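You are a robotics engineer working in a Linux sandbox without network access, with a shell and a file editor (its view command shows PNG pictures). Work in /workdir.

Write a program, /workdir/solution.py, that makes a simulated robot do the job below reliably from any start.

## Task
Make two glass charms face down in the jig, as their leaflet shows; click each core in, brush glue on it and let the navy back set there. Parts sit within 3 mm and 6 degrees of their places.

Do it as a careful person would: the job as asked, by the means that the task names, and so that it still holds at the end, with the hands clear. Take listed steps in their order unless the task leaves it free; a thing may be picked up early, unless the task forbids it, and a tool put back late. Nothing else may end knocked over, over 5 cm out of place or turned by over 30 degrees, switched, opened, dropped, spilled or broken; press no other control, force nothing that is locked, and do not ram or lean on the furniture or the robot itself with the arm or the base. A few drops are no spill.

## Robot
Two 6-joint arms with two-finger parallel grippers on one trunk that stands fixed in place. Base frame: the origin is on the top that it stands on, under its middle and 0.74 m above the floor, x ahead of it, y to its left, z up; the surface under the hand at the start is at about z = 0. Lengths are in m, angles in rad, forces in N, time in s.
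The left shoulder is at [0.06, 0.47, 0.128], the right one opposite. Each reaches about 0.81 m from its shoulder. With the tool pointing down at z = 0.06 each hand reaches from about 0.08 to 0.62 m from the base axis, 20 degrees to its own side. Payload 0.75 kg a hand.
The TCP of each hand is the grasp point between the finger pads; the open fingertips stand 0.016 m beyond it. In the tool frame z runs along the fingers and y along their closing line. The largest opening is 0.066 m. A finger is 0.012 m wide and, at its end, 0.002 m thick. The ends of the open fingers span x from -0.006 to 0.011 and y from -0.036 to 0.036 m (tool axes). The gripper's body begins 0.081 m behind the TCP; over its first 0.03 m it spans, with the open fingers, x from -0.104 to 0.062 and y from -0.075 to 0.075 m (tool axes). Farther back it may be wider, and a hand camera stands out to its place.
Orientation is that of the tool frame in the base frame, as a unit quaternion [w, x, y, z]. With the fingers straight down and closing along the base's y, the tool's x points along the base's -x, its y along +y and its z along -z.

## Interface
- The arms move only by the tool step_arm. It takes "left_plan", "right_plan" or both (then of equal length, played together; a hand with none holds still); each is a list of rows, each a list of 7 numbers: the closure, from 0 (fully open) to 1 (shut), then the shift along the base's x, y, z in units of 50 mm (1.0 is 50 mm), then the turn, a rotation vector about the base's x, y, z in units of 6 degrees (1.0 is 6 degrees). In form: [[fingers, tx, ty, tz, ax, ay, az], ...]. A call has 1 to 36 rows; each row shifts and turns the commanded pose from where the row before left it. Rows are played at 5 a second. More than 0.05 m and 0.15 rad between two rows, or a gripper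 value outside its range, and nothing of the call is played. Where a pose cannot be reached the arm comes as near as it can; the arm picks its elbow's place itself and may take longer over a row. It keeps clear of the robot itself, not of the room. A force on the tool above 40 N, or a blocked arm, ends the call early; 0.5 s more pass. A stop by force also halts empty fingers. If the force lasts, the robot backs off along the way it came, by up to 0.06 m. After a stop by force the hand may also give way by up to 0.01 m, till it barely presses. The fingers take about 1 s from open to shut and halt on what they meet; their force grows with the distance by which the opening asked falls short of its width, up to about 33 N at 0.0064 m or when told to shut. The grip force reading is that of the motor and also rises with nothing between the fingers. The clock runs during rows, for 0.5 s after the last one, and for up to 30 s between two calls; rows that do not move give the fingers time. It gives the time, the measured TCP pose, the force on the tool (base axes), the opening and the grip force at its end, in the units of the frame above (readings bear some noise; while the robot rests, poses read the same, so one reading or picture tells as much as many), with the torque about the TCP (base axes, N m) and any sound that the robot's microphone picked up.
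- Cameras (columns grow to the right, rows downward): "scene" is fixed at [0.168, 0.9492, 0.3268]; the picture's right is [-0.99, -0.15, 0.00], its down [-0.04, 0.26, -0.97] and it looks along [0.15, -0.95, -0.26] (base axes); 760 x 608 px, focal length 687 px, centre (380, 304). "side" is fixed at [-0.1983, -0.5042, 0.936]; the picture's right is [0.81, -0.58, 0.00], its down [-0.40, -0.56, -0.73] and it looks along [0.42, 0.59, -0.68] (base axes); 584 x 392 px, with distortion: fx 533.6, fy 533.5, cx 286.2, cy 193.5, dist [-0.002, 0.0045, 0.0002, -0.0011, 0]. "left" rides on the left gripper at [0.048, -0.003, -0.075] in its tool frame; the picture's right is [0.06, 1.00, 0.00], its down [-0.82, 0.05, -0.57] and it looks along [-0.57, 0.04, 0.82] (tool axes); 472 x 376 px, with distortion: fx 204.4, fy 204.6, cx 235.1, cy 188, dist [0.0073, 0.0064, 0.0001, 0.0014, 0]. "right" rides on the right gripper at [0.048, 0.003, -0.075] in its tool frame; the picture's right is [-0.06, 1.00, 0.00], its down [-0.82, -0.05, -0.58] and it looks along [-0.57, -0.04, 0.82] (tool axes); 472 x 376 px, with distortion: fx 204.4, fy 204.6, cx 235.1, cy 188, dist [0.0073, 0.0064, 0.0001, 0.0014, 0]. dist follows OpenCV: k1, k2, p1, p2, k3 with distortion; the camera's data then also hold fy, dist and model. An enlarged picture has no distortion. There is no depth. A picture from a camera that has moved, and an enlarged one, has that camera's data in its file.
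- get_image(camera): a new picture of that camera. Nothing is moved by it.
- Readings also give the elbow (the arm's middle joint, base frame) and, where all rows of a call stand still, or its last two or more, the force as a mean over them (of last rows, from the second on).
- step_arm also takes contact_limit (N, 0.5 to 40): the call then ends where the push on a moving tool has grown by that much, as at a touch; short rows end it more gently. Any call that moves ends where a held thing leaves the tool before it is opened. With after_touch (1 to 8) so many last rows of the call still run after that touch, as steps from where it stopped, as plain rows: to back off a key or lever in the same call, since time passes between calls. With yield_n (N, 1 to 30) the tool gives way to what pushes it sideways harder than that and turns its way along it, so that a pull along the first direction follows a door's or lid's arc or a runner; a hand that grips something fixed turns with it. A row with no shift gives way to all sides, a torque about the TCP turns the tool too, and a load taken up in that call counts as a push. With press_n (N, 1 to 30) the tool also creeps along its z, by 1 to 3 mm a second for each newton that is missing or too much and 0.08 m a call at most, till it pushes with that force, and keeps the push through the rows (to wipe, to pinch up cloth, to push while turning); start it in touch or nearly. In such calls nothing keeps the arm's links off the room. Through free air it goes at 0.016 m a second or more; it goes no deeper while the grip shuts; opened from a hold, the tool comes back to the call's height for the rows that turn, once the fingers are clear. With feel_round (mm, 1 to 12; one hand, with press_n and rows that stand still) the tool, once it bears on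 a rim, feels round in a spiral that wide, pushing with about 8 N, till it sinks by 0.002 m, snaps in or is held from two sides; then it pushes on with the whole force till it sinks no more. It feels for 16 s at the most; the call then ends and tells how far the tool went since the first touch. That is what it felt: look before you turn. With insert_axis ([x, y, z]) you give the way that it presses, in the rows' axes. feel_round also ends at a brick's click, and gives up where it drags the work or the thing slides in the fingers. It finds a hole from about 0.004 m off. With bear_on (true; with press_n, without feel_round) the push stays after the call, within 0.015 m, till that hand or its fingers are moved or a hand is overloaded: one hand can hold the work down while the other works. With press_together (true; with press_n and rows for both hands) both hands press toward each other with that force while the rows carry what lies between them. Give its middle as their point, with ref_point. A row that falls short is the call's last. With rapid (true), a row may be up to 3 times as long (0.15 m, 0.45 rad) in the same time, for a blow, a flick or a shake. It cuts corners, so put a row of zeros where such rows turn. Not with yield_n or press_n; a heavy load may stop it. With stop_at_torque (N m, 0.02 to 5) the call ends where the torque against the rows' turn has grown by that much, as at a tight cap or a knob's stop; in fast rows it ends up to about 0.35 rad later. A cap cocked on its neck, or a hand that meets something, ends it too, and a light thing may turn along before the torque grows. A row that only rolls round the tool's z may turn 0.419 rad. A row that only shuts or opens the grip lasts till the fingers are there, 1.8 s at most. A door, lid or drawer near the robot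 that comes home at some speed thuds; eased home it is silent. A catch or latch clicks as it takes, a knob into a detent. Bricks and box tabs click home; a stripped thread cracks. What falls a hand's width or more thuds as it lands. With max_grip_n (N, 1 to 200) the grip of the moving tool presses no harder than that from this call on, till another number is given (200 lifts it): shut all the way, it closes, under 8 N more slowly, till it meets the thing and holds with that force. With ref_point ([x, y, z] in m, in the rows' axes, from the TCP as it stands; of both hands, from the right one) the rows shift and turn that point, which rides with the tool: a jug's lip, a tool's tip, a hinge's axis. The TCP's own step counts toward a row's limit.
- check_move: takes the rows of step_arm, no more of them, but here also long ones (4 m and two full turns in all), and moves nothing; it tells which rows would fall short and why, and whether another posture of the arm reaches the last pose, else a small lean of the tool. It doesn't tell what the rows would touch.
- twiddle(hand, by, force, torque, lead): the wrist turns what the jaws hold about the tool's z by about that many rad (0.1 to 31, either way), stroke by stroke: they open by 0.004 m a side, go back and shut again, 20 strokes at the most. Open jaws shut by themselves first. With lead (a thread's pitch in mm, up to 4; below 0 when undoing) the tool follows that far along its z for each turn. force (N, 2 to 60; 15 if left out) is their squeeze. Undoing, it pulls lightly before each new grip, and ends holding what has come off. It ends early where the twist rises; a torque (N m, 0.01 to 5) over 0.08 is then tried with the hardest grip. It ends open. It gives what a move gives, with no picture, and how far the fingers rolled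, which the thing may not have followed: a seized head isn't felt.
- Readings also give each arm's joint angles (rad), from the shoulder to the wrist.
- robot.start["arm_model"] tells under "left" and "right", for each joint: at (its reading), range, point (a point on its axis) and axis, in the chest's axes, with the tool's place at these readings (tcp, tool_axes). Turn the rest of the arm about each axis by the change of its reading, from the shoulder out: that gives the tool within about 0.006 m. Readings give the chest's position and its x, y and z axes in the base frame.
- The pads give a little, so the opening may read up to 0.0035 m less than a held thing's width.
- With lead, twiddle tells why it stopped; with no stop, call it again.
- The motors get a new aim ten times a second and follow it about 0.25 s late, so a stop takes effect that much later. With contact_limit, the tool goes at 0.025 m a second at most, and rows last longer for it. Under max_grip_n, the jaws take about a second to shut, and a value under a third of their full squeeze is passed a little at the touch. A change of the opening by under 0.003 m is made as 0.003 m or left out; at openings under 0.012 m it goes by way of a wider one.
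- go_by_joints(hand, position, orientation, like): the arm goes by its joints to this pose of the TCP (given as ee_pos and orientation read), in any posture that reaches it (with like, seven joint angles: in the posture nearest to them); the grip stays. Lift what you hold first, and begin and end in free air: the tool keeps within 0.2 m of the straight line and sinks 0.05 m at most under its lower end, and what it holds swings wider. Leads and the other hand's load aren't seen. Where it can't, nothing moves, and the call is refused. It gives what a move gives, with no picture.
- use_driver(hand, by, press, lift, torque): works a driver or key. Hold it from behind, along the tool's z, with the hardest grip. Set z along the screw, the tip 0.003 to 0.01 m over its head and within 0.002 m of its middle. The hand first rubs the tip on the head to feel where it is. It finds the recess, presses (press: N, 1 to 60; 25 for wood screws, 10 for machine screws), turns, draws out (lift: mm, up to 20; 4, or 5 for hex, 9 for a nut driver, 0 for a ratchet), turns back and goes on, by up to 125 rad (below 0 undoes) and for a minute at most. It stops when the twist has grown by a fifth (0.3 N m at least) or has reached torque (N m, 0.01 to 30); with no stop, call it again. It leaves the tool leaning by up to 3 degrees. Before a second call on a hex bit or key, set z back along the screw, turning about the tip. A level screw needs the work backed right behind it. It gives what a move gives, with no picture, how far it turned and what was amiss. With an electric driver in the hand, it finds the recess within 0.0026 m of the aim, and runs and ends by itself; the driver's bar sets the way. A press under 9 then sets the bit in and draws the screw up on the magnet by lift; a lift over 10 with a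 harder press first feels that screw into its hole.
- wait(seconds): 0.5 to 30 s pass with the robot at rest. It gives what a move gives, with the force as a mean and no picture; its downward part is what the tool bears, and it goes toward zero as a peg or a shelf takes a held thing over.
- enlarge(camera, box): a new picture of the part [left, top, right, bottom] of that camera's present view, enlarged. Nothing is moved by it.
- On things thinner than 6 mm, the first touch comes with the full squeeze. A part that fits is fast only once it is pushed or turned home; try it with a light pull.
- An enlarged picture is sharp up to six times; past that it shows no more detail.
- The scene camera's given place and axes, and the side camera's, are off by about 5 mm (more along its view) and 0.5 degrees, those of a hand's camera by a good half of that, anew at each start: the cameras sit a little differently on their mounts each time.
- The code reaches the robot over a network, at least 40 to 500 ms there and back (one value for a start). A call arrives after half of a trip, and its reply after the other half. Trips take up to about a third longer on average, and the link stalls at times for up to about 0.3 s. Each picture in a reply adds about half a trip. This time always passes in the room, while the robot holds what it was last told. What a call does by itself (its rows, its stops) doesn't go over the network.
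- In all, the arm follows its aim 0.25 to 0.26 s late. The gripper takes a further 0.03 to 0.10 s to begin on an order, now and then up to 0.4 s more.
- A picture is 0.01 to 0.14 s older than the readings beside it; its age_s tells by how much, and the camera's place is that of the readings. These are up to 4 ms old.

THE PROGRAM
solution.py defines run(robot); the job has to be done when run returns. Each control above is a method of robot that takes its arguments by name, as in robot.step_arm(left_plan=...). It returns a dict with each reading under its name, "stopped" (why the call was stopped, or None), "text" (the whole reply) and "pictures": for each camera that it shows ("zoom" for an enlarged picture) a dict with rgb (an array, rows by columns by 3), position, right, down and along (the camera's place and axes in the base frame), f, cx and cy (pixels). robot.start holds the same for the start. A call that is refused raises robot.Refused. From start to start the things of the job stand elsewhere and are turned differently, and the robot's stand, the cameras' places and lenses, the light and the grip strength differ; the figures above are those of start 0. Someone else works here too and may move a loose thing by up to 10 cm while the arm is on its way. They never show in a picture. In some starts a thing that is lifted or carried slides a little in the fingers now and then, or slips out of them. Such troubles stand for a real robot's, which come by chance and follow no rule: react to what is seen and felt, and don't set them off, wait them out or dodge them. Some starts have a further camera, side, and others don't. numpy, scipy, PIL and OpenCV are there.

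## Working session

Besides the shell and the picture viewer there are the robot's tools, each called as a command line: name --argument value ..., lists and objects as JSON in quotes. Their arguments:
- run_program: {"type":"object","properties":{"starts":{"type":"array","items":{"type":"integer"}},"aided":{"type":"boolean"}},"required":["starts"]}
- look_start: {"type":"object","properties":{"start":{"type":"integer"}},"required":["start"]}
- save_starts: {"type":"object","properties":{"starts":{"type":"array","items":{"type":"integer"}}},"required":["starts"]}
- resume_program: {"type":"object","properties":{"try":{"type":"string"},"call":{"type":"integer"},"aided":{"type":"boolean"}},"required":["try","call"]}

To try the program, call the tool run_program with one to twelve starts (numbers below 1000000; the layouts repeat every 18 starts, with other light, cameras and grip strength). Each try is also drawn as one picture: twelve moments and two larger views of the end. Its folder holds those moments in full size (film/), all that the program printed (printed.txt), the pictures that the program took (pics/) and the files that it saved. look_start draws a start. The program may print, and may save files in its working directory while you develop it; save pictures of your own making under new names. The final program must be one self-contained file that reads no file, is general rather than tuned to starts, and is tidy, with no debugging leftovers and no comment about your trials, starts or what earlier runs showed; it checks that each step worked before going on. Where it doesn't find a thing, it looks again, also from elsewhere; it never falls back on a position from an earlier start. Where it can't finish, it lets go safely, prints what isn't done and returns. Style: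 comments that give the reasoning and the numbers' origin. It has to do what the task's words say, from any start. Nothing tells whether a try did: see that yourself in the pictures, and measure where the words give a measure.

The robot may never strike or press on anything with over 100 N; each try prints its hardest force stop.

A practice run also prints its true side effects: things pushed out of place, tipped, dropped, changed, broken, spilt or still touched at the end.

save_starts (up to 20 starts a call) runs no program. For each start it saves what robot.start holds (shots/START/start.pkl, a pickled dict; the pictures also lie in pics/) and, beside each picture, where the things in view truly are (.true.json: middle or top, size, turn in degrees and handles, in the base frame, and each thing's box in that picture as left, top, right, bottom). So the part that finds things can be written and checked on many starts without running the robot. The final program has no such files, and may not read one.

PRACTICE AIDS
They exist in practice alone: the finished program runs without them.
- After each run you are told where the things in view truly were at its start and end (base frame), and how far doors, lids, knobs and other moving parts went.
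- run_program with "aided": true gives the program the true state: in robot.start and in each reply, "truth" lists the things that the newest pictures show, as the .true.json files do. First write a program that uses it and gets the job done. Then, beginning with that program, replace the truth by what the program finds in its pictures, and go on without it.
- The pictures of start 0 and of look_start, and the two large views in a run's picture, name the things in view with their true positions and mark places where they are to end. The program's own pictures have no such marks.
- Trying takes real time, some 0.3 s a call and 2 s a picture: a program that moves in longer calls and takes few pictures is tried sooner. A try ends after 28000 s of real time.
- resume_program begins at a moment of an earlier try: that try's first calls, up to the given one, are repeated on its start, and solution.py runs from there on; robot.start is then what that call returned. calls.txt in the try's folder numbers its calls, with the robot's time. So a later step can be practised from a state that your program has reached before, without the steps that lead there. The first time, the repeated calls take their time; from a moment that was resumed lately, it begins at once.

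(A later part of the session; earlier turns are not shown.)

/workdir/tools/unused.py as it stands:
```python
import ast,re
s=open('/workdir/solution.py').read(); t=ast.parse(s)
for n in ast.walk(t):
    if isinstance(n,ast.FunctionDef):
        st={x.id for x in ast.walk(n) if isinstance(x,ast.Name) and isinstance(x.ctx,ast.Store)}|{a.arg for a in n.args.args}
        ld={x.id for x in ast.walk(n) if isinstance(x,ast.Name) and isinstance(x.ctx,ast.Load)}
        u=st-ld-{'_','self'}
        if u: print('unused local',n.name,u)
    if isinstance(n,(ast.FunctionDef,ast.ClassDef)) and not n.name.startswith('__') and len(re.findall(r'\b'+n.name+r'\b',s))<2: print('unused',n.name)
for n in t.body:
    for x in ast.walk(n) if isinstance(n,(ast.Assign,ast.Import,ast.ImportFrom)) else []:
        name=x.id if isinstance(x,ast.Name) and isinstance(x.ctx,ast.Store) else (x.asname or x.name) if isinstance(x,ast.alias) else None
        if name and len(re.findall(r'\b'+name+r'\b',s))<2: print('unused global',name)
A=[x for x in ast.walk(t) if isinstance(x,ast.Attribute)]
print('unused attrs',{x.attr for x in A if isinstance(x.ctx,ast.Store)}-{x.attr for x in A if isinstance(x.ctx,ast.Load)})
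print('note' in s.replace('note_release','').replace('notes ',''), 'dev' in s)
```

View /workdir/view/a.png

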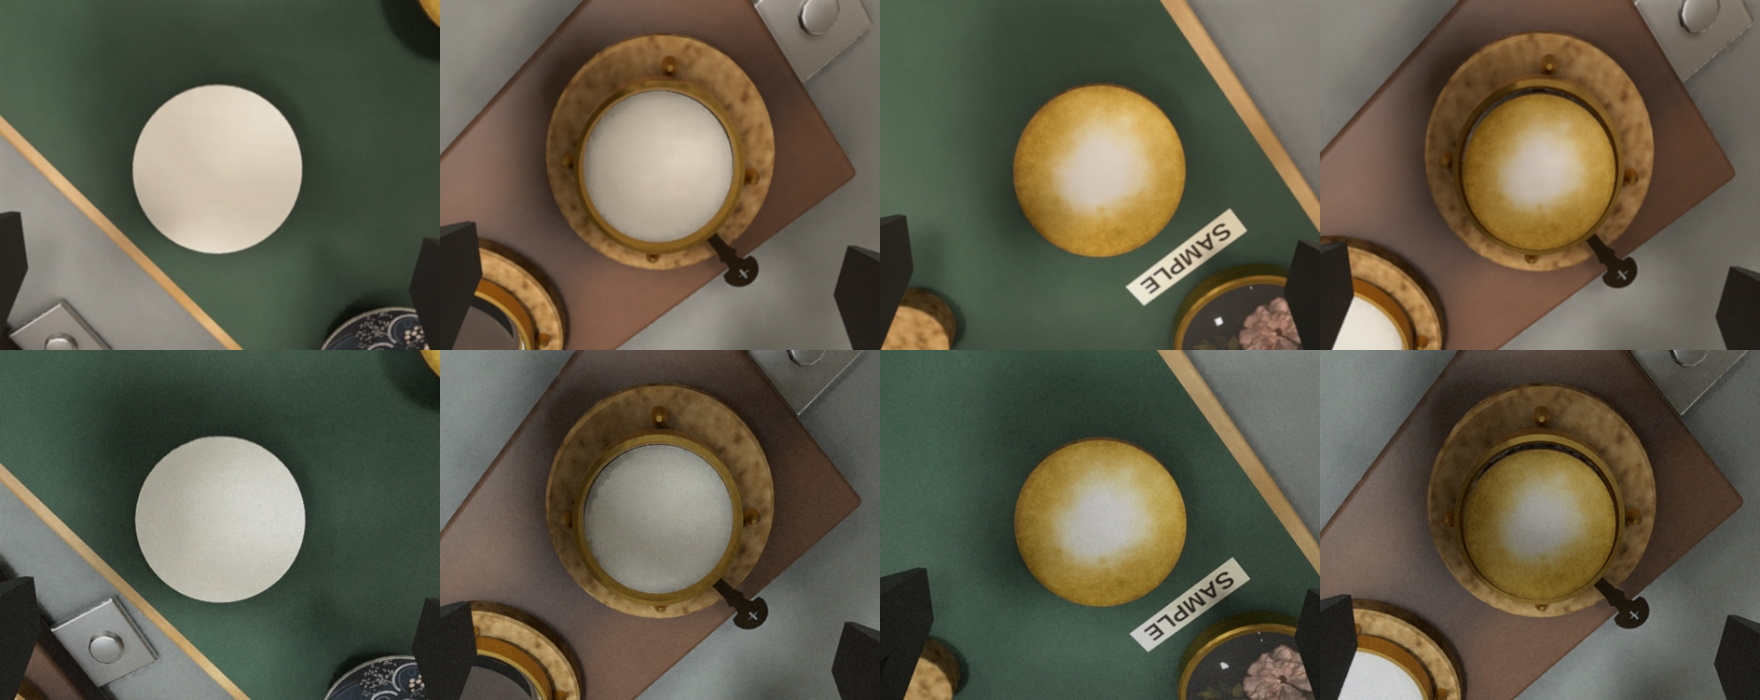

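```bash
cd /workdir && ls && wc -l src/*.py && cat src/00_doc.py && cat fin.sh mk.sh
```

```text
__pycache__
exp
fin.sh
mk.sh
pics
runs
shots
solution.py
solution_077.py.bak
src
src_bak1
src_bak2
src_bak3
src_bak4
src_old
start0
tools
view
    10 src/00_doc.py
   380 src/10_core.py
   226 src/20_shapes.py
   239 src/30_find.py
   177 src/40_arm.py
   117 src/50_room.py
   363 src/60_bench.py
   720 src/70_job.py
     4 src/80_run.py
  2236 total
"""Makes two glass charms face down in their jig.

The leaflet's order is: bezel, glass, picture, core (clicked in), glue, navy back.

The left arm does it all, guided by its own camera. The parts have only a millimetre of play,
while the arm's readings are off by several millimetres and degrees. So the program first looks
at the jig from many sides and learns those errors. From then on it finds each thing by fitting
its edges in a close picture, and looks again after each step. A step that didn't work is begun
anew: a fallen part is searched for, turned over if need be, and picked up again.
"""
#!/bin/bash
# the final program: the sources without their development lines
cd /workdir; cat src/[0-8]*.py | grep -v '# dev$' > solution.py; python -m py_compile solution.py && echo built $(wc -l < solution.py) lines
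awk 'length>120{print "long",NR,length}' solution.py | tr '\n' ' '; python tools/unused.py
#!/bin/bash
# usage: mk.sh exp/file.py   -> solution.py = src + dev wrapper + experiment
cd /workdir; cat src/[1-8]*.py tools/dev.py "$@" > solution.py; python -m py_compile solution.py && echo built
```

```bash
cd /workdir && cat src/70_job.py
```

```text
# ---------------------------------------------------------------- the job

class Grasp:
    """How a part is taken: the tool's pose in the part's frame, and the opening to come with.

    The pads' lowest corner reaches `depth` below the part's top.
    """
    FLAT = 18 * DEG     # a disc's rim is cut in 20 flats, with a corner on its x axis

    def __init__(self, part, yaw, lean, depth, gap):
        # Squeezed across two corners a disc would twist by up to 9 degrees, so the pads go on the nearest flats.
        if part is not BEZEL:
            yaw = (np.floor(yaw / self.FLAT) + 0.5) * self.FLAT
        R, over = pointing(yaw, lean), max(depth - part.height / 2, min(depth, 2 * MM) / 2)
        self.point, self.gap = grip_point(lean, over), gap
        self.tool = Pose(R, (part.height - depth + over) * Z - R @ self.point)


class Job(Bench):
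    """The leaflet's steps."""

    def __init__(self, robot):
        super().__init__(robot)
        self.taken_at = None      # the hand's pose when it took what it holds
        self.let_go_at = None     # where the last part left the fingers
        self.flaws = []           # what went wrong for good, but doesn't hinder the other steps
        self.swing = 0            # how far the preferred heading of the hand is turned (degrees)

    def steps(self):
        """Each step is done for both charms before the next, as on the leaflet."""
        steps = [("finding the things", self.prepare)]
        for part in (BEZEL, GLASS, PICTURE, CORE, BACK):
            if part is BACK:
                steps += [(f"gluing the {SIDE_NAMES[side]} core", self.glue, side) for side in SIDES]
                steps.append(("putting the brush back", self.return_brush))
            for side in SIDES:
                steps.append((f"laying the {SIDE_NAMES[side]} {part.name}", self.add, part, side))
                if part is CORE:
                    steps.append((f"clicking the {SIDE_NAMES[side]} core in", self.click, side))
        return steps + [("letting the glue set", self.let_set)]

    def carry_out(self):
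        steps = self.steps()
        try:
            while steps:
                self.persist(*steps[0][1:])
                steps.pop(0)
                note("state", self)  # dev
            print(f"Not done: {'; '.join(self.flaws)}." if self.flaws else "Done: both charms are made.")
        except Trouble as trouble:
            print(f"Not done, because {trouble}: {', '.join(step[0] for step in steps)}.")
            self.give_up()

    def give_up(self):
        """Puts what is held back where it came from, and gets the hand out of the way."""
        arm = self.arm
        try:
            if self.brush:
                self.persist(self.return_brush)
            elif self.held:
                self.hover(self.taken_at.shifted(HOVER * Z))
                arm.come_down(self.taken_at.p + 1 * MM * Z - arm.hand.p)
        except Trouble as trouble:
            print(f"What is held can't be put back: {trouble}.")
        for move in (lambda: arm.open(min(arm.gap + 8 * MM, arm.OPEN), 1), lambda: arm.rise(0.1)):
            try:
                move()
            except Trouble as trouble:
                print(f"On leaving, {trouble}.")

    def persist(self, step, *arguments):
        """Does a step; after a trouble it finds its bearings again and starts the step anew."""
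        trouble = None
        # Each further attempt prefers another heading, so that it doesn't fail in the same way.
        for self.swing in (0, 0, 35, -35, 0, 60, -60, 0, 20):
            try:
                if trouble:
                    self.recover(trouble)
                return step(*arguments)
            except Lost:
                raise
            except Trouble as error:
                trouble = error
                print(f"Trouble: {trouble}.")
                # The thinnest thing that it holds, the brush, is 16 mm thick.
                if isinstance(trouble, Dropped) or self.arm.gap < 10 * MM:
                    self.brush = None
                    if self.held:
                        self.note_release()
                note("trouble", self)  # dev
        raise trouble

    def note_release(self):
        """What has left the fingers near its nest counts as laid till a look shows otherwise."""
        (part, side), held = self.held
        pose, self.held = self.arm.hand @ held, None
        self.let_go_at = flat(*pose.p[:2], 0, pose.yaw)
        if np.linalg.norm((pose.p - self.nest(side).p)[:2]) < 0.07:
            self.stacks[side].append(part)
            self.unsure.discard((part, side))
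        else:
            self.lying[part, side] = self.let_go_at

    def recover(self, trouble):
        if not (self.held or self.brush) and self.arm.closure == 1:
            self.arm.open(min(self.arm.gap + 8 * MM, self.arm.OPEN), 1)
        if self.arm.hand.p[2] < 0.07:
            self.arm.rise(HOVER)
        if isinstance(trouble, Missing):
            self.find_boards_again()

    # -------- taking a part

    def choose(self, part, side, pose):
        """The easiest grasp that works both where the part lies and over its nest, or None."""
        there = self.obstacles(but=(part, side))
        if clearance(there, (pose @ part.points) + 2 * MM * Z) < 0.5 * MM:
            return None     # it lies under something
        # The fingers come down aslant, and a touch is enough to tip a disc off its stand.
        here = self.obstacles(but=(part, side), spare=6)
        depths, spare_height = [part.height / 2 + 2 * MM], 0
        if part is BEZEL:
            here.append(Block(pose @ flat(31 * MM, 0, 0), (5, 0), 7, 8))    # its tab
            depths = [5 * MM, 3.5 * MM]
        elif part not in CARDS:
            # It is thick enough to be pinched off a bare top, with the fingertips nearly touching that.
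            depths, spare_height = depths + [0.75 * part.height], 1.5 * MM
        width, nest = 2 * part.radius, self.nest(side)
        for elbow in (0.9, 0.7):
            for level_depth in depths:
                for yaw, lean in self.orientations(nest.p, self.swing):
                    # Leaning pads end in a corner, off which a thin disc would roll.
                    depth = level_depth + 4 * MM * abs(np.sin(lean)) * (part is not BEZEL)
                    place = nest.shifted((2 * MM if part is BEZEL else BEZEL_HEIGHT + 1 * MM + depth - part.height) * Z)
                    grasp = Grasp(part, yaw - nest.yaw, lean, depth, width + 7 * MM)
                    pick = pose.shifted(spare_height * Z) @ grasp.tool
                    if (self.possible(pick, grasp.gap, here, 1.5 * MM, elbow)
                            and self.possible(place @ grasp.tool, width + 6 * MM, there, 0.7 * MM, elbow)):
                        # Where there is room, the fingers come with a wider opening.
                        grasp.gap += 6 * MM * self.possible(pick, grasp.gap + 6 * MM, here, 1.5 * MM, elbow)
                        return grasp
        return None

    def fingertip_pose(self, places, obstacles, margin):
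        """An orientation in which the shut fingers can get to all these places, or None."""
        for yaw, lean in self.orientations(places[0]):
            R = pointing(yaw, lean)
            tip = grip_point(lean, 0) if lean else FINGERTIPS
            if all(self.possible(Pose(R, place - R @ tip), 0, obstacles, margin) for place in places):
                return R, tip
        return None

    def pulls(self, side):
        """Ways to draw a bezel to a free place, the roomiest and shortest first: the fingertips' places and its end."""
        pose, fixtures, obstacles = self.lying[BEZEL, side], self.fixtures(), self.obstacles(but=(BEZEL, side))
        start, ring, found = self.ground(pose.p), BEZEL_RADIUS * spokes(24), []
        for distance, direction, beside in product(np.arange(25, 101, 15) * MM, spokes(32), (0, -5 * MM, 5 * MM)):
            line = start + beside * np.cross(Z, direction)
            end = flat(*(line + distance * direction), pose.yaw)
            # The round bezel slides off what it only grazes. It has to end on the same level.
            swept = np.linspace(start + 5 * MM * direction, end.p, 8)[:, None] + ring + 10 * MM * Z
            graze = max(1 * MM - clearance(fixtures, swept), 0)
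            if graze > 4 * MM or max(clearance(fixtures, point) for point in end @ (0.6 * ring[::3])) > 1 * MM:
                continue
            # The fingers cross the bezel's hole before they meet its wall, at half its height.
            way = np.linspace(line, end.p + 14 * MM * direction, int(distance / (7 * MM)) + 3) + 4 * MM * Z
            # Its tab swings on the way, and nothing may be lifted along with it afterwards.
            room = clearance(obstacles, end @ (BEZEL.points * [1, 1, 0] + 12 * MM * Z))
            tight = max(12 * MM - room, 0) + max(15 * MM - clearance(obstacles, way + 11 * MM * Z), 0)
            if clearance(obstacles, end @ (BEZEL.points * [1.1, 1.1, 0.5] + 4 * MM * Z)) > 2 * MM:
                found.append((distance + 2 * abs(beside) + 10 * graze + 10 * tight, way, end))
        return [pull[1:] for pull in sorted(found, key=lambda pull: pull[0])]

    def pull_clear(self, side):
        """Draws a bezel that can't be taken where it lies to a free place, with the shut fingertips inside it."""
        arm, obstacles = self.arm, self.obstacles(but=(BEZEL, side))
        for way, end in self.pulls(side):
            tool = self.fingertip_pose(way, obstacles, 3.5 * MM) or self.fingertip_pose(way, obstacles, 1.5 * MM)
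            if tool and self.choose(BEZEL, side, end):
                break
        else:
            raise Lost(f"the {SIDE_NAMES[side]} bezel can't be reached")
        (R, tip), direction = tool, unit(way[-1] - way[0])
        print("  pull", way[0] * 1e3, way[-1] * 1e3, "lean", round(180 - Pose(R).slant / DEG), "yaw", round(np.arctan2(-R[0, 1], R[1, 1]) / DEG))  # dev
        arm.shut(10)
        self.hover(Pose(R, way[0] + HOVER * Z - R @ tip))
        arm.settle(tip, way[0], np.array([1.5, 1.5, 1]) * MM)
        self.unsure.add((BEZEL, side))
        arm.depart(way[1] - arm.hand @ tip)
        print("   at", (arm.hand @ tip - way[1]) * 1e3)  # dev
        # Short legs, each from where the last one truly ended, keep the fingertips off the ground.
        for place in way[2:]:
            arm.shift((place - arm.hand @ tip, 3))
            print("   at", (arm.hand @ tip - place) * 1e3)  # dev
        self.lying[BEZEL, side] = end.shifted((arm.hand @ tip - way[-1]) * [1, 1, 0])
        arm.shift((-8 * MM * direction, 2))
        arm.rise(HOVER)
        self.find_boards_again()     # a board is easily drawn along

    def slide(self, start, way, obstacles=None, gap=18 * MM):
        """Sets the fingertips lightly on a disc's top and leads it through these shifts.

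        Set apart by a gap, they keep it from turning. Returns the shift that was made.
        """
        arm, start = self.arm, start + 3 * MM * Z
        tool = self.fingertip_pose([start, *(start + way)], obstacles or self.obstacles(), 1 * MM)
        if tool is None:
            raise Lost("there is no room to slide a disc")
        R, tip = tool
        arm.open(gap, 5)
        self.hover(Pose(R, start + 20 * MM * Z - R @ tip))
        arm.settle(tip, start, np.ones(3) * 1.2 * MM)
        arm.shift((np.zeros(3), 14), press_n=3)
        first, ordered = arm.hand, np.zeros(3)
        print("  slide from", (arm.hand @ tip - start) * 1e3, "by", way[-1] * 1e3)  # dev
        # The joints first give by some millimetres, so it goes on till the readings show the move.
        for by, share in [(by, 1) for by in way[:-1]] + [(way[-1], 0.8)] * 8:
            left = (by - (arm.hand @ tip - first @ tip)) * [1, 1, 0]
            if left @ unit(by) > 0.7 * MM or np.linalg.norm(left) > 2 * MM:
                twist = turn_between(arm.hand.R, first.R)[2]
                shares = np.linspace(0, share, 5 + int(np.linalg.norm(left) / 0.01 + abs(twist) / 0.1))
                arm.play([flat(*(s * left), s * twist) for s in shares], press_n=3)
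                ordered += share * left
                print("   slid", (arm.hand @ tip - first @ tip - by) * 1e3, round(turn_between(first.R, arm.hand.R)[2] / DEG, 1))  # dev
        moved = (arm.hand @ tip - first @ tip) * [1, 1, 0]
        # What the joints gave is taken back, or the hand would spring on as it lifts.
        arm.shift((moved - ordered, 4), press_n=3)
        print("   back by", (moved - ordered) * 1e3, "now", (arm.hand @ tip - first @ tip - moved) * 1e3)  # dev
        arm.rise(HOVER)
        return moved

    def draw_off(self, disc, side):
        """Draws a leaning disc off what it leans on, or back onto the board whose edge it has tipped over."""
        pose, obstacles = self.lying[disc, side], self.obstacles(but=(disc, side))
        downhill = unit(pose.R[:, 2] * [1, 1, 0])
        high, low = (self.ground(pose.p + sense * disc.radius * downhill)[2] for sense in (-1, 1))
        top, rim = pose.p + (disc.height + 2 * MM) * Z, disc.radius * spokes(24) + 2 * MM * Z
        self.unsure.add((disc, side))
        if high > low:
            raised = top + 12 * MM * (np.sin(pose.slant) * Z - downhill)
            moved = self.slide(raised, np.array([-25 * MM * downhill]), obstacles, gap=0)
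        else:
            ways = [turn(angle * DEG * Z) @ downhill * length * MM
                    for angle, length in ((0, 18), (45, 25), (-45, 25), (90, 40), (-90, 40))]
            by = next((by for by in ways if clearance(obstacles, self.ground(pose.p + by) + rim) > 0), ways[0])
            moved = self.slide(top + 5 * MM * downhill, np.array([by]), obstacles)
        self.lying[disc, side] = pose.shifted(moved)

    def sight(self, part, side, tool, width=0.08, doubt=spread(2.5, 0.7, 0.7)):
        """Hovers over the tool's pose for a part and looks where the part lies exactly."""
        guess = self.lying[part, side]
        if self.arm.closure:
            self.arm.open(rows=2)
        self.hover(tool.shifted(HOVER * Z))
        view = self.arm.look(guess.p, width)
        fit = Fit([view], self.looks(part, side).outline, guess, doubt)
        note("fits", fit)  # dev
        print(part.name, side, (fit.pose.p - guess.p) * 1e3, round(fit.support, 2), "yaw", round(np.arctan2(-tool.R[0, 1], tool.R[1, 1]) / DEG), "lean", round(-np.arcsin(tool.R[2, 0]) / DEG))  # dev
        self.unsure.add((part, side))
        if fit.support < 0.68:
            raise Trouble(f"the {SIDE_NAMES[side]} {part.name} isn't where it was")
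        self.lying[part, side] = self.rested(part, fit.pose, view)
        return view, self.lying[part, side]

    def grip(self, part, side, narrower=0):
        """Shuts the fingers on a part and lifts it. The pads give by about 1 mm."""
        arm = self.arm
        arm.shut(part.force)
        if not -3 * MM - narrower < arm.gap - 2 * part.radius < 1 * MM:
            raise Trouble(f"the fingers didn't close on the {part.name}")
< truncated lines 273-440 >
...)
        if not self.stacks[side]:
            return nest
        bezel = Fit([view], rim_outline, nest, spread(0.6, 0, 0))
        note("nest", jig.pose.p - self.jig.p, jig.support, nest.inverse() @ bezel.pose.p, bezel.support)  # dev
        return bezel.pose

    def aim(self, part, side):
        """Hovers beside the nest, where one picture shows both it and the held part."""
        arm, nest, doubtful = self.arm, self.nest(side), []
        # Each further look has something else behind the part.
        for beside in np.array([0, 15, -15]) * MM:
            tool = nest @ self.held[1].inverse()
            ahead = unit(tool.R[:, 0] * [-1, -1, 0])
            self.hover(tool.shifted(40 * MM * Z + 30 * MM * ahead + beside * np.cross(Z, ahead)))
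            view = arm.look(nest @ (20 * MM * Z) + 12 * MM * ahead, 0.1)
            fit, place = self.fit_held(view), self.sight_nest(view, side)
            # What is seen through the glass can pass for its edge, so one poor fit isn't believed.
            if fit.support < (0.77 if part is GLASS else 0.65):
                doubtful.append(arm.hand.inverse() @ fit.pose)
                continue
            # A round thing can roll a little as the fingers close. A bezel's tab needs a wider picture.
            pose = self.find_turn(part, [arm.look(fit.pose.p, 0.1) if part is BEZEL else view], fit.pose, 20)
            if pose is None or arm.angles(nest @ pose.inverse() @ arm.hand) is None:
                pose = fit.pose
            if part is BEZEL: note("pic")  # dev
            if part in (BEZEL, BACK): print("  tab", round(wrap(pose.yaw - fit.pose.yaw) / DEG))  # dev
            self.held = ((part, side), arm.hand.inverse() @ pose)
            if np.linalg.norm(turn_between(pose.R, place.R)) < 3 * DEG:
                break
        if len(doubtful) == 3:
            self.held = ((part, side), Pose(self.held[1].R, np.median([pose.p for pose in doubtful], 0)))
        return place

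    def lay(self, part, side):
        arm, place = self.arm, self.aim(part, side)
        middle = self.held[1].p
        if part is BEZEL:
            # It is centred just over the pins and then lowered between them.
            arm.settle(middle, place.p + 6.5 * MM * Z, np.array([0.55, 0.55, 1]) * MM)
            arm.shift((-4 * MM * Z, 8))
        else:
            # The fingertips stay just over the bezel, whose mouth catches a disc within 1.1 mm.
            # The back lies on top and has more play; it should not swing about over the glue for long.
            within = {GLASS: 0.35, BACK: 0.8}.get(part, 0.45)
            under = -((finger_points(arm.gap) - middle) @ arm.hand.R[2]).min()
            arm.settle(middle, place.p + (BEZEL_HEIGHT + 1.8 * MM + max(under, 0)) * Z,
                       np.array([within, within, 1]) * MM)
        note("lay", place.p - arm.hand @ middle)  # dev
        arm.open(2 * part.radius + 7 * MM, 1)
        self.note_release()
        arm.rise(HOVER)

    def take_back(self, part, side, why):
        """Counts a part that was taken to be in place as a loose one again."""
        self.stacks[side].pop()
        self.lying[part, side] = self.let_go_at
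        self.unsure.add((part, side))
        raise Trouble(f"the {SIDE_NAMES[side]} {part.name} {why}")

    def inspect_bezel(self, side):
        nest = self.nest(side)
        view = self.look_at(nest.p + 5 * MM * Z, 0.09)
        fit = Fit([view], BEZEL.outline, nest, spread(1.5, 1, 3))
        note("fits", fit)  # dev
        pose = self.find_turn(BEZEL, [view], fit.pose)
        note("inspect", "bezel", side, fit.pose.R, fit.pose.p, wrap((pose or nest).yaw - nest.yaw), fit.support)  # dev
        print("   bezel at", (nest.inverse() @ fit.pose.p) * 1e3, round(fit.pose.slant / DEG))  # dev
        # Resting on a pin it would slant by 8 degrees.
        if fit.support < 0.65 or pose is None or pose.slant > 4.5 * DEG or np.linalg.norm(pose.p - nest.p) > 3 * MM:
            self.take_back(BEZEL, side, "isn't down between the pins")
        if abs(wrap(pose.yaw - nest.yaw)) > 3.5 * DEG:
            self.take_back(BEZEL, side, "lies askew")

    def straighten(self, side, pose):
        """Turns a bezel between its pins, with all that lies in it."""
        arm, grasp = self.arm, self.choose(BEZEL, side, pose)
        if grasp is None:
            raise Lost(f"the {SIDE_NAMES[side]} bezel can't be turned")
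        self.hover((pose @ grasp.tool).shifted(HOVER * Z))
        arm.open(grasp.gap, 1)
        arm.settle(grasp.point, pose @ grasp.tool @ grasp.point, np.array([1, 1, 0.6]) * MM)
        arm.shut(BEZEL.force)
        twist = wrap(self.jig.yaw - pose.yaw)
        arm.play([pose @ flat(0, 0, 0, angle) @ pose.inverse() @ arm.hand for angle in np.linspace(0, twist, 6)])
        arm.open(grasp.gap, 1)
        arm.rise(HOVER)

    def draw_in(self, disc, pose, off):
        """Draws a disc that hangs on the bezel's rim on against the far wall, so that it drops in."""
        outward = unit(off)
        way = np.array([-off - 3.2 * MM * outward])
        if disc is GLASS:
            # Its low edge is caught in the bezel's hole; pressing on the raised edge levers that out.
            raised = pose.p + (disc.radius * np.cos(pose.slant) - 1 * MM) * outward
            # One picture can make its slant seem 10 degrees less than it is.
            self.slide(raised + (disc.height + disc.radius * np.sin(pose.slant + 15 * DEG)) * Z, way, gap=0)
        else:
            self.slide(pose @ (disc.height * Z) + 2.5 * MM * outward * (pose.slant > 2 * DEG), way)

    def inspect_disc(self, disc, side):
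        """Looks whether a disc lies level in the bezel's middle, and the bezel still straight."""
        view = self.look_at(self.nest(side).p + 5 * MM * Z, 0.09)
        bezel = self.sight_nest(view, side)
        pose = fit_in_bezel(view, disc, bezel)
        pose = pose and self.find_turn(disc, [view], pose)
        if pose is None:
            self.take_back(disc, side, "isn't in the bezel")
        off, twist = (pose.p - bezel.p) * [1, 1, 0], abs(wrap(bezel.yaw - pose.yaw))
        note("inspect", disc.name, side, bezel.R, bezel.p, twist * (disc is BACK), 0)  # dev
        print("   disc at", off * 1e3, round(pose.slant / DEG))  # dev
        if disc is BACK:
            # The glue holds it at once, so it can only be measured against the task's limits.
            if np.linalg.norm(off) > 3 * MM or twist > 6 * DEG:
                self.flaws.append(f"the {SIDE_NAMES[side]} back has stuck {np.linalg.norm(off) / MM:.1f} mm "
                                  f"and {twist / DEG:.0f} degrees off its place")
        elif pose.slant > 2 * DEG or np.linalg.norm(off) > 1.5 * MM:     # the bezel leaves 1.1 mm of play
            self.draw_in(disc, pose, off)
            raise Trouble(f"the {SIDE_NAMES[side]} {disc.name} didn't lie right")
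        # What falls on a bezel or is slid over it can turn it.
        tab = self.find_turn(BEZEL, [view], bezel, 25)
        print("   tab", tab and round(wrap(tab.yaw - bezel.yaw) / DEG))  # dev
        if tab and abs(wrap(tab.yaw - bezel.yaw)) > 4.5 * DEG:
            self.straighten(side, tab)
            raise Trouble(f"the {SIDE_NAMES[side]} bezel lay askew")

    def add(self, part, side):
        if part not in self.stacks[side]:
            if self.held and (part, side) in self.flipped:
                self.put_on_stand(part, side)
            if not self.held:
                self.fetch_right_side_up(part, side)
            self.lay(part, side)
        if part is BEZEL:
            self.inspect_bezel(side)
        else:
            self.inspect_disc(part, side)

    def click(self, side):
        """Presses the core's middle with the shut fingers, harder and harder, till it snaps in."""
        arm, top = self.arm, self.nest(side) @ ((CORE.seat + CORE.height) * Z)
        R, tip = self.fingertip_pose([top + 2 * MM * Z], self.obstacles(), 1 * MM)
        arm.shut(30)
        self.hover(Pose(R, top + 20 * MM * Z - R @ tip))
        arm.settle(tip, top + 2 * MM * Z, np.ones(3) * 1.5 * MM)
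        snaps = arm.snaps
        for force in (5, 10, 18, 24, 30):
            arm.shift((np.zeros(3), 5), press_n=force)
            if arm.snaps > snaps:
                break
        print("  click", force, (arm.hand @ tip - top) * 1e3)  # dev
        arm.shift((50 * MM * Z, 4))
        if arm.snaps == snaps:
            raise Trouble(f"the {SIDE_NAMES[side]} core didn't click")

    # -------- the glue

    def sight_holder(self, width):
        guess = self.boards[-1] @ BRUSH_ON_BOARD
        view = self.arm.look(guess @ (55 * MM * Z), width)
        holder = Fit([view], holder_outline, guess, spread(2.5, 0.5, 0.2))
        print("  holder", (holder.pose.p - guess.p) * 1e3, round(holder.support, 2))  # dev
        if holder.support < 0.55:
            note("fits", holder)  # dev
            raise Missing("the brush's holder isn't where it was")
        return view, holder.pose

    def sight_standing_brush(self):
        view, holder = self.sight_holder(0.135)
        brush = Fit([view], standing_brush_outline, holder, spread(0.7, 0.3, 2))
        note("fits", brush)  # dev
        print("  standing", round(brush.support, 2), round(brush.pose.slant / DEG))  # dev
        if brush.support < 0.55:
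            raise Trouble("the brush isn't in its holder")
        return brush.pose

    def pen_hold(self, holder):
        """The brush is held like a pen, at 30 degrees to the fingers, so that the camera sees its tip.

        For a far holder the fingers lean more, till the arm can draw the brush out with its elbow well bent.
        """
        for lean in np.arange(30, 66, 5) * DEG:
            R = pointing(self.arm.outward(holder.p), lean)
            if all(self.arm.angles(Pose(R, holder @ ((BRUSH_GRIP + lift) * Z)), 0.7) is not None for lift in (0, 0.07)):
                return R
        raise Lost("the brush is out of reach")

    def take_brush(self):
        arm, holder = self.arm, self.boards[-1] @ BRUSH_ON_BOARD
        R = self.pen_hold(holder)
        print("  brush lean", round(180 - Pose(R).slant / DEG))  # dev
        point, ahead = np.array([3, 0, 4]) * MM, unit(R[:, 2] * [1, 1, 0])
        arm.open(50 * MM, 2)
        self.hover(Pose(R, holder @ (95 * MM * Z) - R @ point - 40 * MM * ahead))
        brush = self.sight_standing_brush()
        arm.shift((40 * MM * ahead, 4))
        arm.settle(point, brush @ (BRUSH_GRIP * Z), np.ones(3) * 1.5 * MM)
        arm.shut(20)
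        if not -3 * MM < arm.gap - 2 * BRUSH_RADIUS < 1 * MM:
            raise Trouble("the fingers didn't close on the brush")
        self.brush, self.taken_at = arm.hand.inverse() @ brush, arm.hand
        self.brush.p[1] = 0
        arm.rise(50 * MM)

    def fit_brush(self, view):
        """Finds the held brush in a picture: it can slide along itself and rock between the pads."""
        hand, grip = self.arm.hand, Pose(p=BRUSH_GRIP * Z)
        guess = hand @ self.brush @ grip
        along = guess.R[:, 2]
        across = unit(np.cross(hand.R[:, 1], along))
        axes = np.stack([across, np.cross(along, across), along], 1)
        for slide, rock in ((1.5, 2), (5, 8)):
            fit = Fit([view], lambda eye: held_brush_outline(grip @ eye).placed(grip.inverse()), guess,
                      np.array([0.3 * slide * MM, 0.15 * MM, slide * MM, 0.3 * DEG, rock * DEG, 1e-6]), axes)
            if fit.support > 0.7:
                break
        new = hand.inverse() @ fit.pose @ grip.inverse()
        print("  brush tip moved", (new @ (BRUSH_TIP * Z) - self.brush @ (BRUSH_TIP * Z)) * 1e3, round(fit.support, 2))  # dev
        note("fits", fit)  # dev
        if fit.support < 0.5:
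            raise Trouble("the brush isn't seen between the fingers")
        self.brush = new

    def glue(self, side):
        """Three strokes across the core, well inside its edge; the glue shows as white on gold."""
        if self.brush is None:
            self.take_brush()
        arm, core = self.arm, self.nest(side) @ (BACK.seat * Z)
        heading = arm.outward(core)
        away, sideways, _ = turn(Z * heading).T
        R = pointing(heading, 27 * DEG)     # with more lean the wrist would be nearly straight here
        above = Pose(R, core + 22 * MM * Z - R @ (self.brush @ (BRUSH_TIP * Z)))
        self.hover(above)
        before = arm.look(core + 18 * MM * Z, 0.11)
        self.fit_brush(before)
        tip, core = self.brush @ (BRUSH_TIP * Z), self.sight_nest(before, side) @ (BACK.seat * Z)
        # Sideways strokes take the first joint only, so the tip keeps its height.
        for offset, length in ((7.5, 13), (0, 19), (-7.5, 13)):
            # The glue takes from 3 mm away, so it begins before the stroke does, and the tip is
            # brought into line well above.
            start = core + (offset * away + (length / 2 - 2) * sideways) * MM
            arm.settle(tip, start + 13 * MM * Z, np.array([2.5, 2.5, 3]) * MM)
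            arm.settle(tip, start + 1 * MM * Z, np.array([2, 2, 1]) * MM)
            arm.shift((-length * MM * sideways, 10))
            note("stroke", arm.hand @ tip - core)  # dev
            arm.rise(15 * MM)
        self.hover(above)
        after = arm.look(core + 18 * MM * Z, 0.11)
        note("pic")  # dev
        face = core + np.sqrt(np.linspace(0.02, 1, 30))[:, None, None] * 15 * MM * spokes(60)
        paler = tones_at(before, face)[0][..., 2] - tones_at(after, face)[0][..., 2] > 0.15
        print("  glued", round(paler.mean(), 2))  # dev
        if paler.mean() < 0.05:
            raise Trouble(f"no glue is seen on the {SIDE_NAMES[side]} core")

    def return_brush(self):
        arm, holder = self.arm, self.boards[-1] @ BRUSH_ON_BOARD
        if self.brush:
            R = self.pen_hold(holder)
            for _ in range(3):
                upright = np.cross(R @ self.brush.R[:, 2], Z)
                R = turn(upright) @ R
                self.hover(Pose(R, holder @ ((HOLDER_TOP + 12 * MM) * Z) - R @ (self.brush @ (BRUSH_TIP * Z))))
                view, holder = self.sight_holder(0.14)
                self.fit_brush(view)
                if (arm.hand @ self.brush).slant < 4 * DEG:
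                    break
            # The thin end goes in freely; the handle's shoulder has 1.4 mm of play in the hole.
            shoulder = self.brush @ (40 * MM * Z)
            miss = arm.settle(shoulder, holder @ ((HOLDER_TOP + 4 * MM) * Z), np.array([0.8, 0.8, 2]) * MM)
            arm.shift(((miss[2] - 7 * MM) * Z, 10))
            arm.open(50 * MM, 1)
            self.brush = None
            arm.shift((20 * MM * Z - 45 * MM * unit(arm.hand.R[:, 2] * [1, 1, 0]), 5))
        self.sight_standing_brush()

    def let_set(self):
        """The hand goes well clear, and the glue gets 90 s; it holds firmly after some 20 s."""
        self.go(Pose(pointing(0, 0), self.jig.p + [-0.05, 0.05, 0.2]))
        for _ in range(3):
            self.robot.wait(seconds=30)
```

```bash
cd /workdir && sed -n 270,445p src/70_job.py
```

```text
        arm.shut(part.force)
        if not -3 * MM - narrower < arm.gap - 2 * part.radius < 1 * MM:
            raise Trouble(f"the fingers didn't close on the {part.name}")
        held = arm.hand.inverse() @ self.lying.pop((part, side))
        held.p[1] = 0       # the fingers centre it
        self.held, self.taken_at = ((part, side), held), arm.hand
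        arm.rise(HOVER)

    def fetch(self, part, side):
        for _ in range(5):
            if (part, side) in self.unsure:
                self.search(part, side)
            pose = self.lying[part, side]
            grasp = self.choose(part, side, pose)
            if grasp:
                break
            # What lies flat can be drawn elsewhere only over a board or over the table.
            low = clearance(self.fixed()[1:], pose.p * [1, 1, 0] + 5 * MM * Z) > 0
            if part is BEZEL and low:
                self.pull_clear(side)
            elif part is not BEZEL and pose.slant > 8 * DEG:
                self.draw_off(part, side)
            elif part in CARDS and low:
                return self.fetch_over_edge(part, side)
        else:
            raise Lost(f"the {SIDE_NAMES[side]} {part.name} can't be taken where it lies")
        view, pose = self.sight(part, side, self.lying[part, side] @ grasp.tool)
        if part is BACK and self.flowers is None and (part, side) not in self.flipped:
            self.flowers = read_print(view, pose)
        self.arm.open(grasp.gap, 1)
        self.arm.settle(grasp.point, pose @ grasp.tool @ grasp.point, np.array([1, 1, 0.6]) * MM)
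        note("pick", pose @ grasp.tool @ grasp.point - self.arm.hand @ grasp.point)  # dev
        self.grip(part, side)

    def fetch_over_edge(self, part, side):
        """A card can't be pinched off a bare top, so it is slid part way over the top's edge.

        With its middle 2.8 mm inside, the fingers pass just outside the edge and hold it some
        4 mm beside its widest place. From 7 mm on they would squeeze it out.
        """
        arm, key = self.arm, (part, side)
        pose, gap, inside = self.lying[key], 2 * part.radius + 9 * MM, 2.8 * MM
        start = self.ground(pose.p)
        pinch = Pose(pointing(np.pi, 0), np.array([-6.8, 0, -3]) * MM) @ Pose(p=-FINGERTIPS)
        ledges, obstacles = self.find_ledges(start), self.obstacles(but=key)
        # On a board it passes under the other discs; on the table it may have to shove a board aside.
        firm, beside_fingers = (self.fixtures(), obstacles) if start[2] else (self.fixed(), self.fixed())
        routes = Routes(start, part.radius, firm, obstacles)
        for ledge in sorted(ledges, key=lambda ledge: routes.effort(ledge @ (15 * MM * X))):
            over_nest = self.nest(side) @ flat(*ledge @ (inside * X), pose.yaw).inverse() @ ledge @ pinch
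            if self.possible(ledge @ pinch, gap, obstacles, 0.3 * MM, 0.6) and arm.angles(over_nest) is not None:
                break
        else:
            raise Lost(f"the {SIDE_NAMES[side]} {part.name} can't be taken where it lies")
        way = routes.way(ledge @ (15 * MM * X)) - start
        self.unsure.add(key)
        for attempt in range(6):
            # The fingertips press on the half that stays on the top.
            moved = self.slide(pose @ (part.height * Z) + 7 * MM * ledge.R[:, 0], way, beside_fingers)
            self.lying[key] = flat(*(pose.p + moved)[:2], start[2], pose.yaw)
            if attempt == 0 and not start[2]:
                self.find_boards_again()
            view, pose = self.sight(part, side, ledge @ Pose(p=10 * MM * X) @ pinch, 0.11, spread(5, 0.7, 0.3))
            beside_card = ledge @ Pose(p=(ledge.inverse() @ pose.p) * Y)
            edge = Fit([view], ledge_outline(BOARD_BORDER if start[2] else TABLE_BORDER), beside_card,
                       np.array([2 * MM, 1e-6, 1e-6, 1e-6, 1e-6, 1 * DEG]), ledge.R)
            note("fits", edge)  # dev
            if edge.support < 0.6:
                raise Trouble("the edge isn't seen clearly")
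            ledge = edge.pose
            way = np.array([ledge @ (inside * X) - pose.p]) * [1, 1, 0]
            print("  edge", (ledge.inverse() @ pose.p) * 1e3, round(edge.support, 2))  # dev
            if 0 < (ledge.inverse() @ pose.p)[0] < inside + 1 * MM:
                break
        else:
            raise Trouble(f"the {part.name} doesn't come to lie over the edge")
        self.lying[key] = flat(*pose.p[:2], start[2], pose.yaw)
        arm.open(gap, 1)
        miss = arm.settle(FINGERTIPS, ledge @ pinch @ FINGERTIPS + 5 * MM * Z, np.array([0.55, 0.55, 1]) * MM)
        arm.shift(((miss[2] - 4.5 * MM) * Z, 8))
        note("pick", miss)  # dev
        self.grip(part, side, 3 * MM)

    # -------- turning it over, after a fall

    def bring(self, R, place):
        """Brings the held disc's middle down to a place; returns that middle in the tool frame."""
        (disc, _), held = self.held
        middle = held @ (disc.height / 2 * Z)
        self.hover(Pose(R, place + HOVER * Z - R @ middle))
        self.arm.settle(middle, place, np.ones(3) * 1.5 * MM)
        return middle

    def let_go(self):
        """Leaves the held disc where it is, to be looked at afresh."""
        key, held = self.held
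        pose = self.arm.hand @ held
        self.arm.open(2 * key[0].radius + 7 * MM, 1)
        self.held, self.lying[key] = None, flat(*pose.p, pose.yaw)
        self.unsure.add(key)
        self.arm.rise(HOVER)

    def put_on_stand(self, disc, side):
        """The stand presses the disc level between the pads."""
        stand, obstacles, grip = self.stand(disc, side), self.obstacles(), self.held[1].inverse()
        for yaw, _ in self.orientations(stand.p):
            tool = flat(*stand.p, yaw + np.pi - grip.yaw) @ grip
            if self.possible(tool, 2 * disc.radius + 7 * MM, obstacles, 1 * MM):
                break
        else:
            raise Lost(f"the {disc.name} can't be put on its stand")
        self.bring(tool.R, stand.p + 14 * MM * Z)
        self.arm.shift((-12 * MM * Z, 10))
        self.let_go()

    def turn_over(self, disc, side):
        """The table's edge swings the disc round between the pads: by 50 degrees from below, then from the side."""
        arm, (edge,) = self.arm, self.find_ledges(np.zeros(3))
        # It only swings when it is held by the middle of the pads, and for that it has to lie on its stand.
        if not self.on_stand(disc, side):
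            self.fetch(disc, side)
            self.put_on_stand(disc, side)
        self.fetch(disc, side)
        inward = edge.R[:, 0]
        self.bring(pointing(edge.yaw + np.pi, 0), edge @ (np.array([-12, 0, 10]) * MM))
        arm.shift((-15 * MM * Z, 10), (2 * MM * inward - 12 * MM * Z, 10))
        arm.shift((-15 * MM * inward, 3), (60 * MM * Z, 3))
        middle = self.bring(pointing(edge.yaw, 0), edge @ (np.array([-24, 0, 9]) * MM))
        arm.depart(6 * MM * inward)
        for ahead in range(-12, 43, 6):
            arm.shift((edge @ (np.array([ahead, 0, 9]) * MM) - arm.hand @ middle, 3))
        self.held = ((disc, side), arm.hand.inverse() @ flat(*arm.hand @ middle, 0))
        # Only on a flat top does a glass show which side is up.
        if disc is GLASS:
            return self.let_go()
        arm.rise(HOVER)
        self.put_on_stand(disc, side)

    def fetch_right_side_up(self, part, side):
        for _ in range(3):
            if (part, side) in self.unsure:
                self.search(part, side)
            if (part, side) not in self.flipped:
                return self.fetch(part, side)
            self.turn_over(part, side)
        raise Lost(f"the {SIDE_NAMES[side]} {part.name} stays upside down")

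    # -------- laying it

    def fit_held(self, view):
        """Finds the held part in a picture. It can slide and rock between the pads, but not across them."""
        (part, _), held = self.held
        hand = self.arm.hand
        fit, wide = (Fit([view], part.outline, hand @ held, np.array(
            [slide * MM, 0.15 * MM, 0.7 * slide * MM, 0.3 * DEG, rock * DEG, 1e-6]), hand.R, part.contrast)
            for slide, rock in ((1.2, 2), (4, 10)))
        if wide.support > fit.support + 0.1:
            fit = wide
        note("held", ((hand.inverse() @ fit.pose).p - held.p), turn_between(held.R, hand.R.T @ fit.pose.R), fit.support)  # dev
        note("fits", fit)  # dev
        if fit.support < 0.4:
            raise Trouble(f"the {part.name} isn't seen between the fingers")
        return fit

    def sight_nest(self, view, side):
        """Where a picture shows a nest, or the bezel on it. This takes out the arm's last errors."""
        jig = Fit([view], lambda eye: jig_outline(eye, not self.stacks[side]), self.jig, spread(0.8, 0.6, 0))
        if jig.support < 0.4:
            note("fits", jig)  # dev
            raise Trouble("the jig isn't seen clearly")
        nest = self.nest(side, jig.pose)
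        if not self.stacks[side]:
            return nest
        bezel = Fit([view], rim_outline, nest, spread(0.6, 0, 0))
        note("nest", jig.pose.p - self.jig.p, jig.support, nest.inverse() @ bezel.pose.p, bezel.support)  # dev
        return bezel.pose
```

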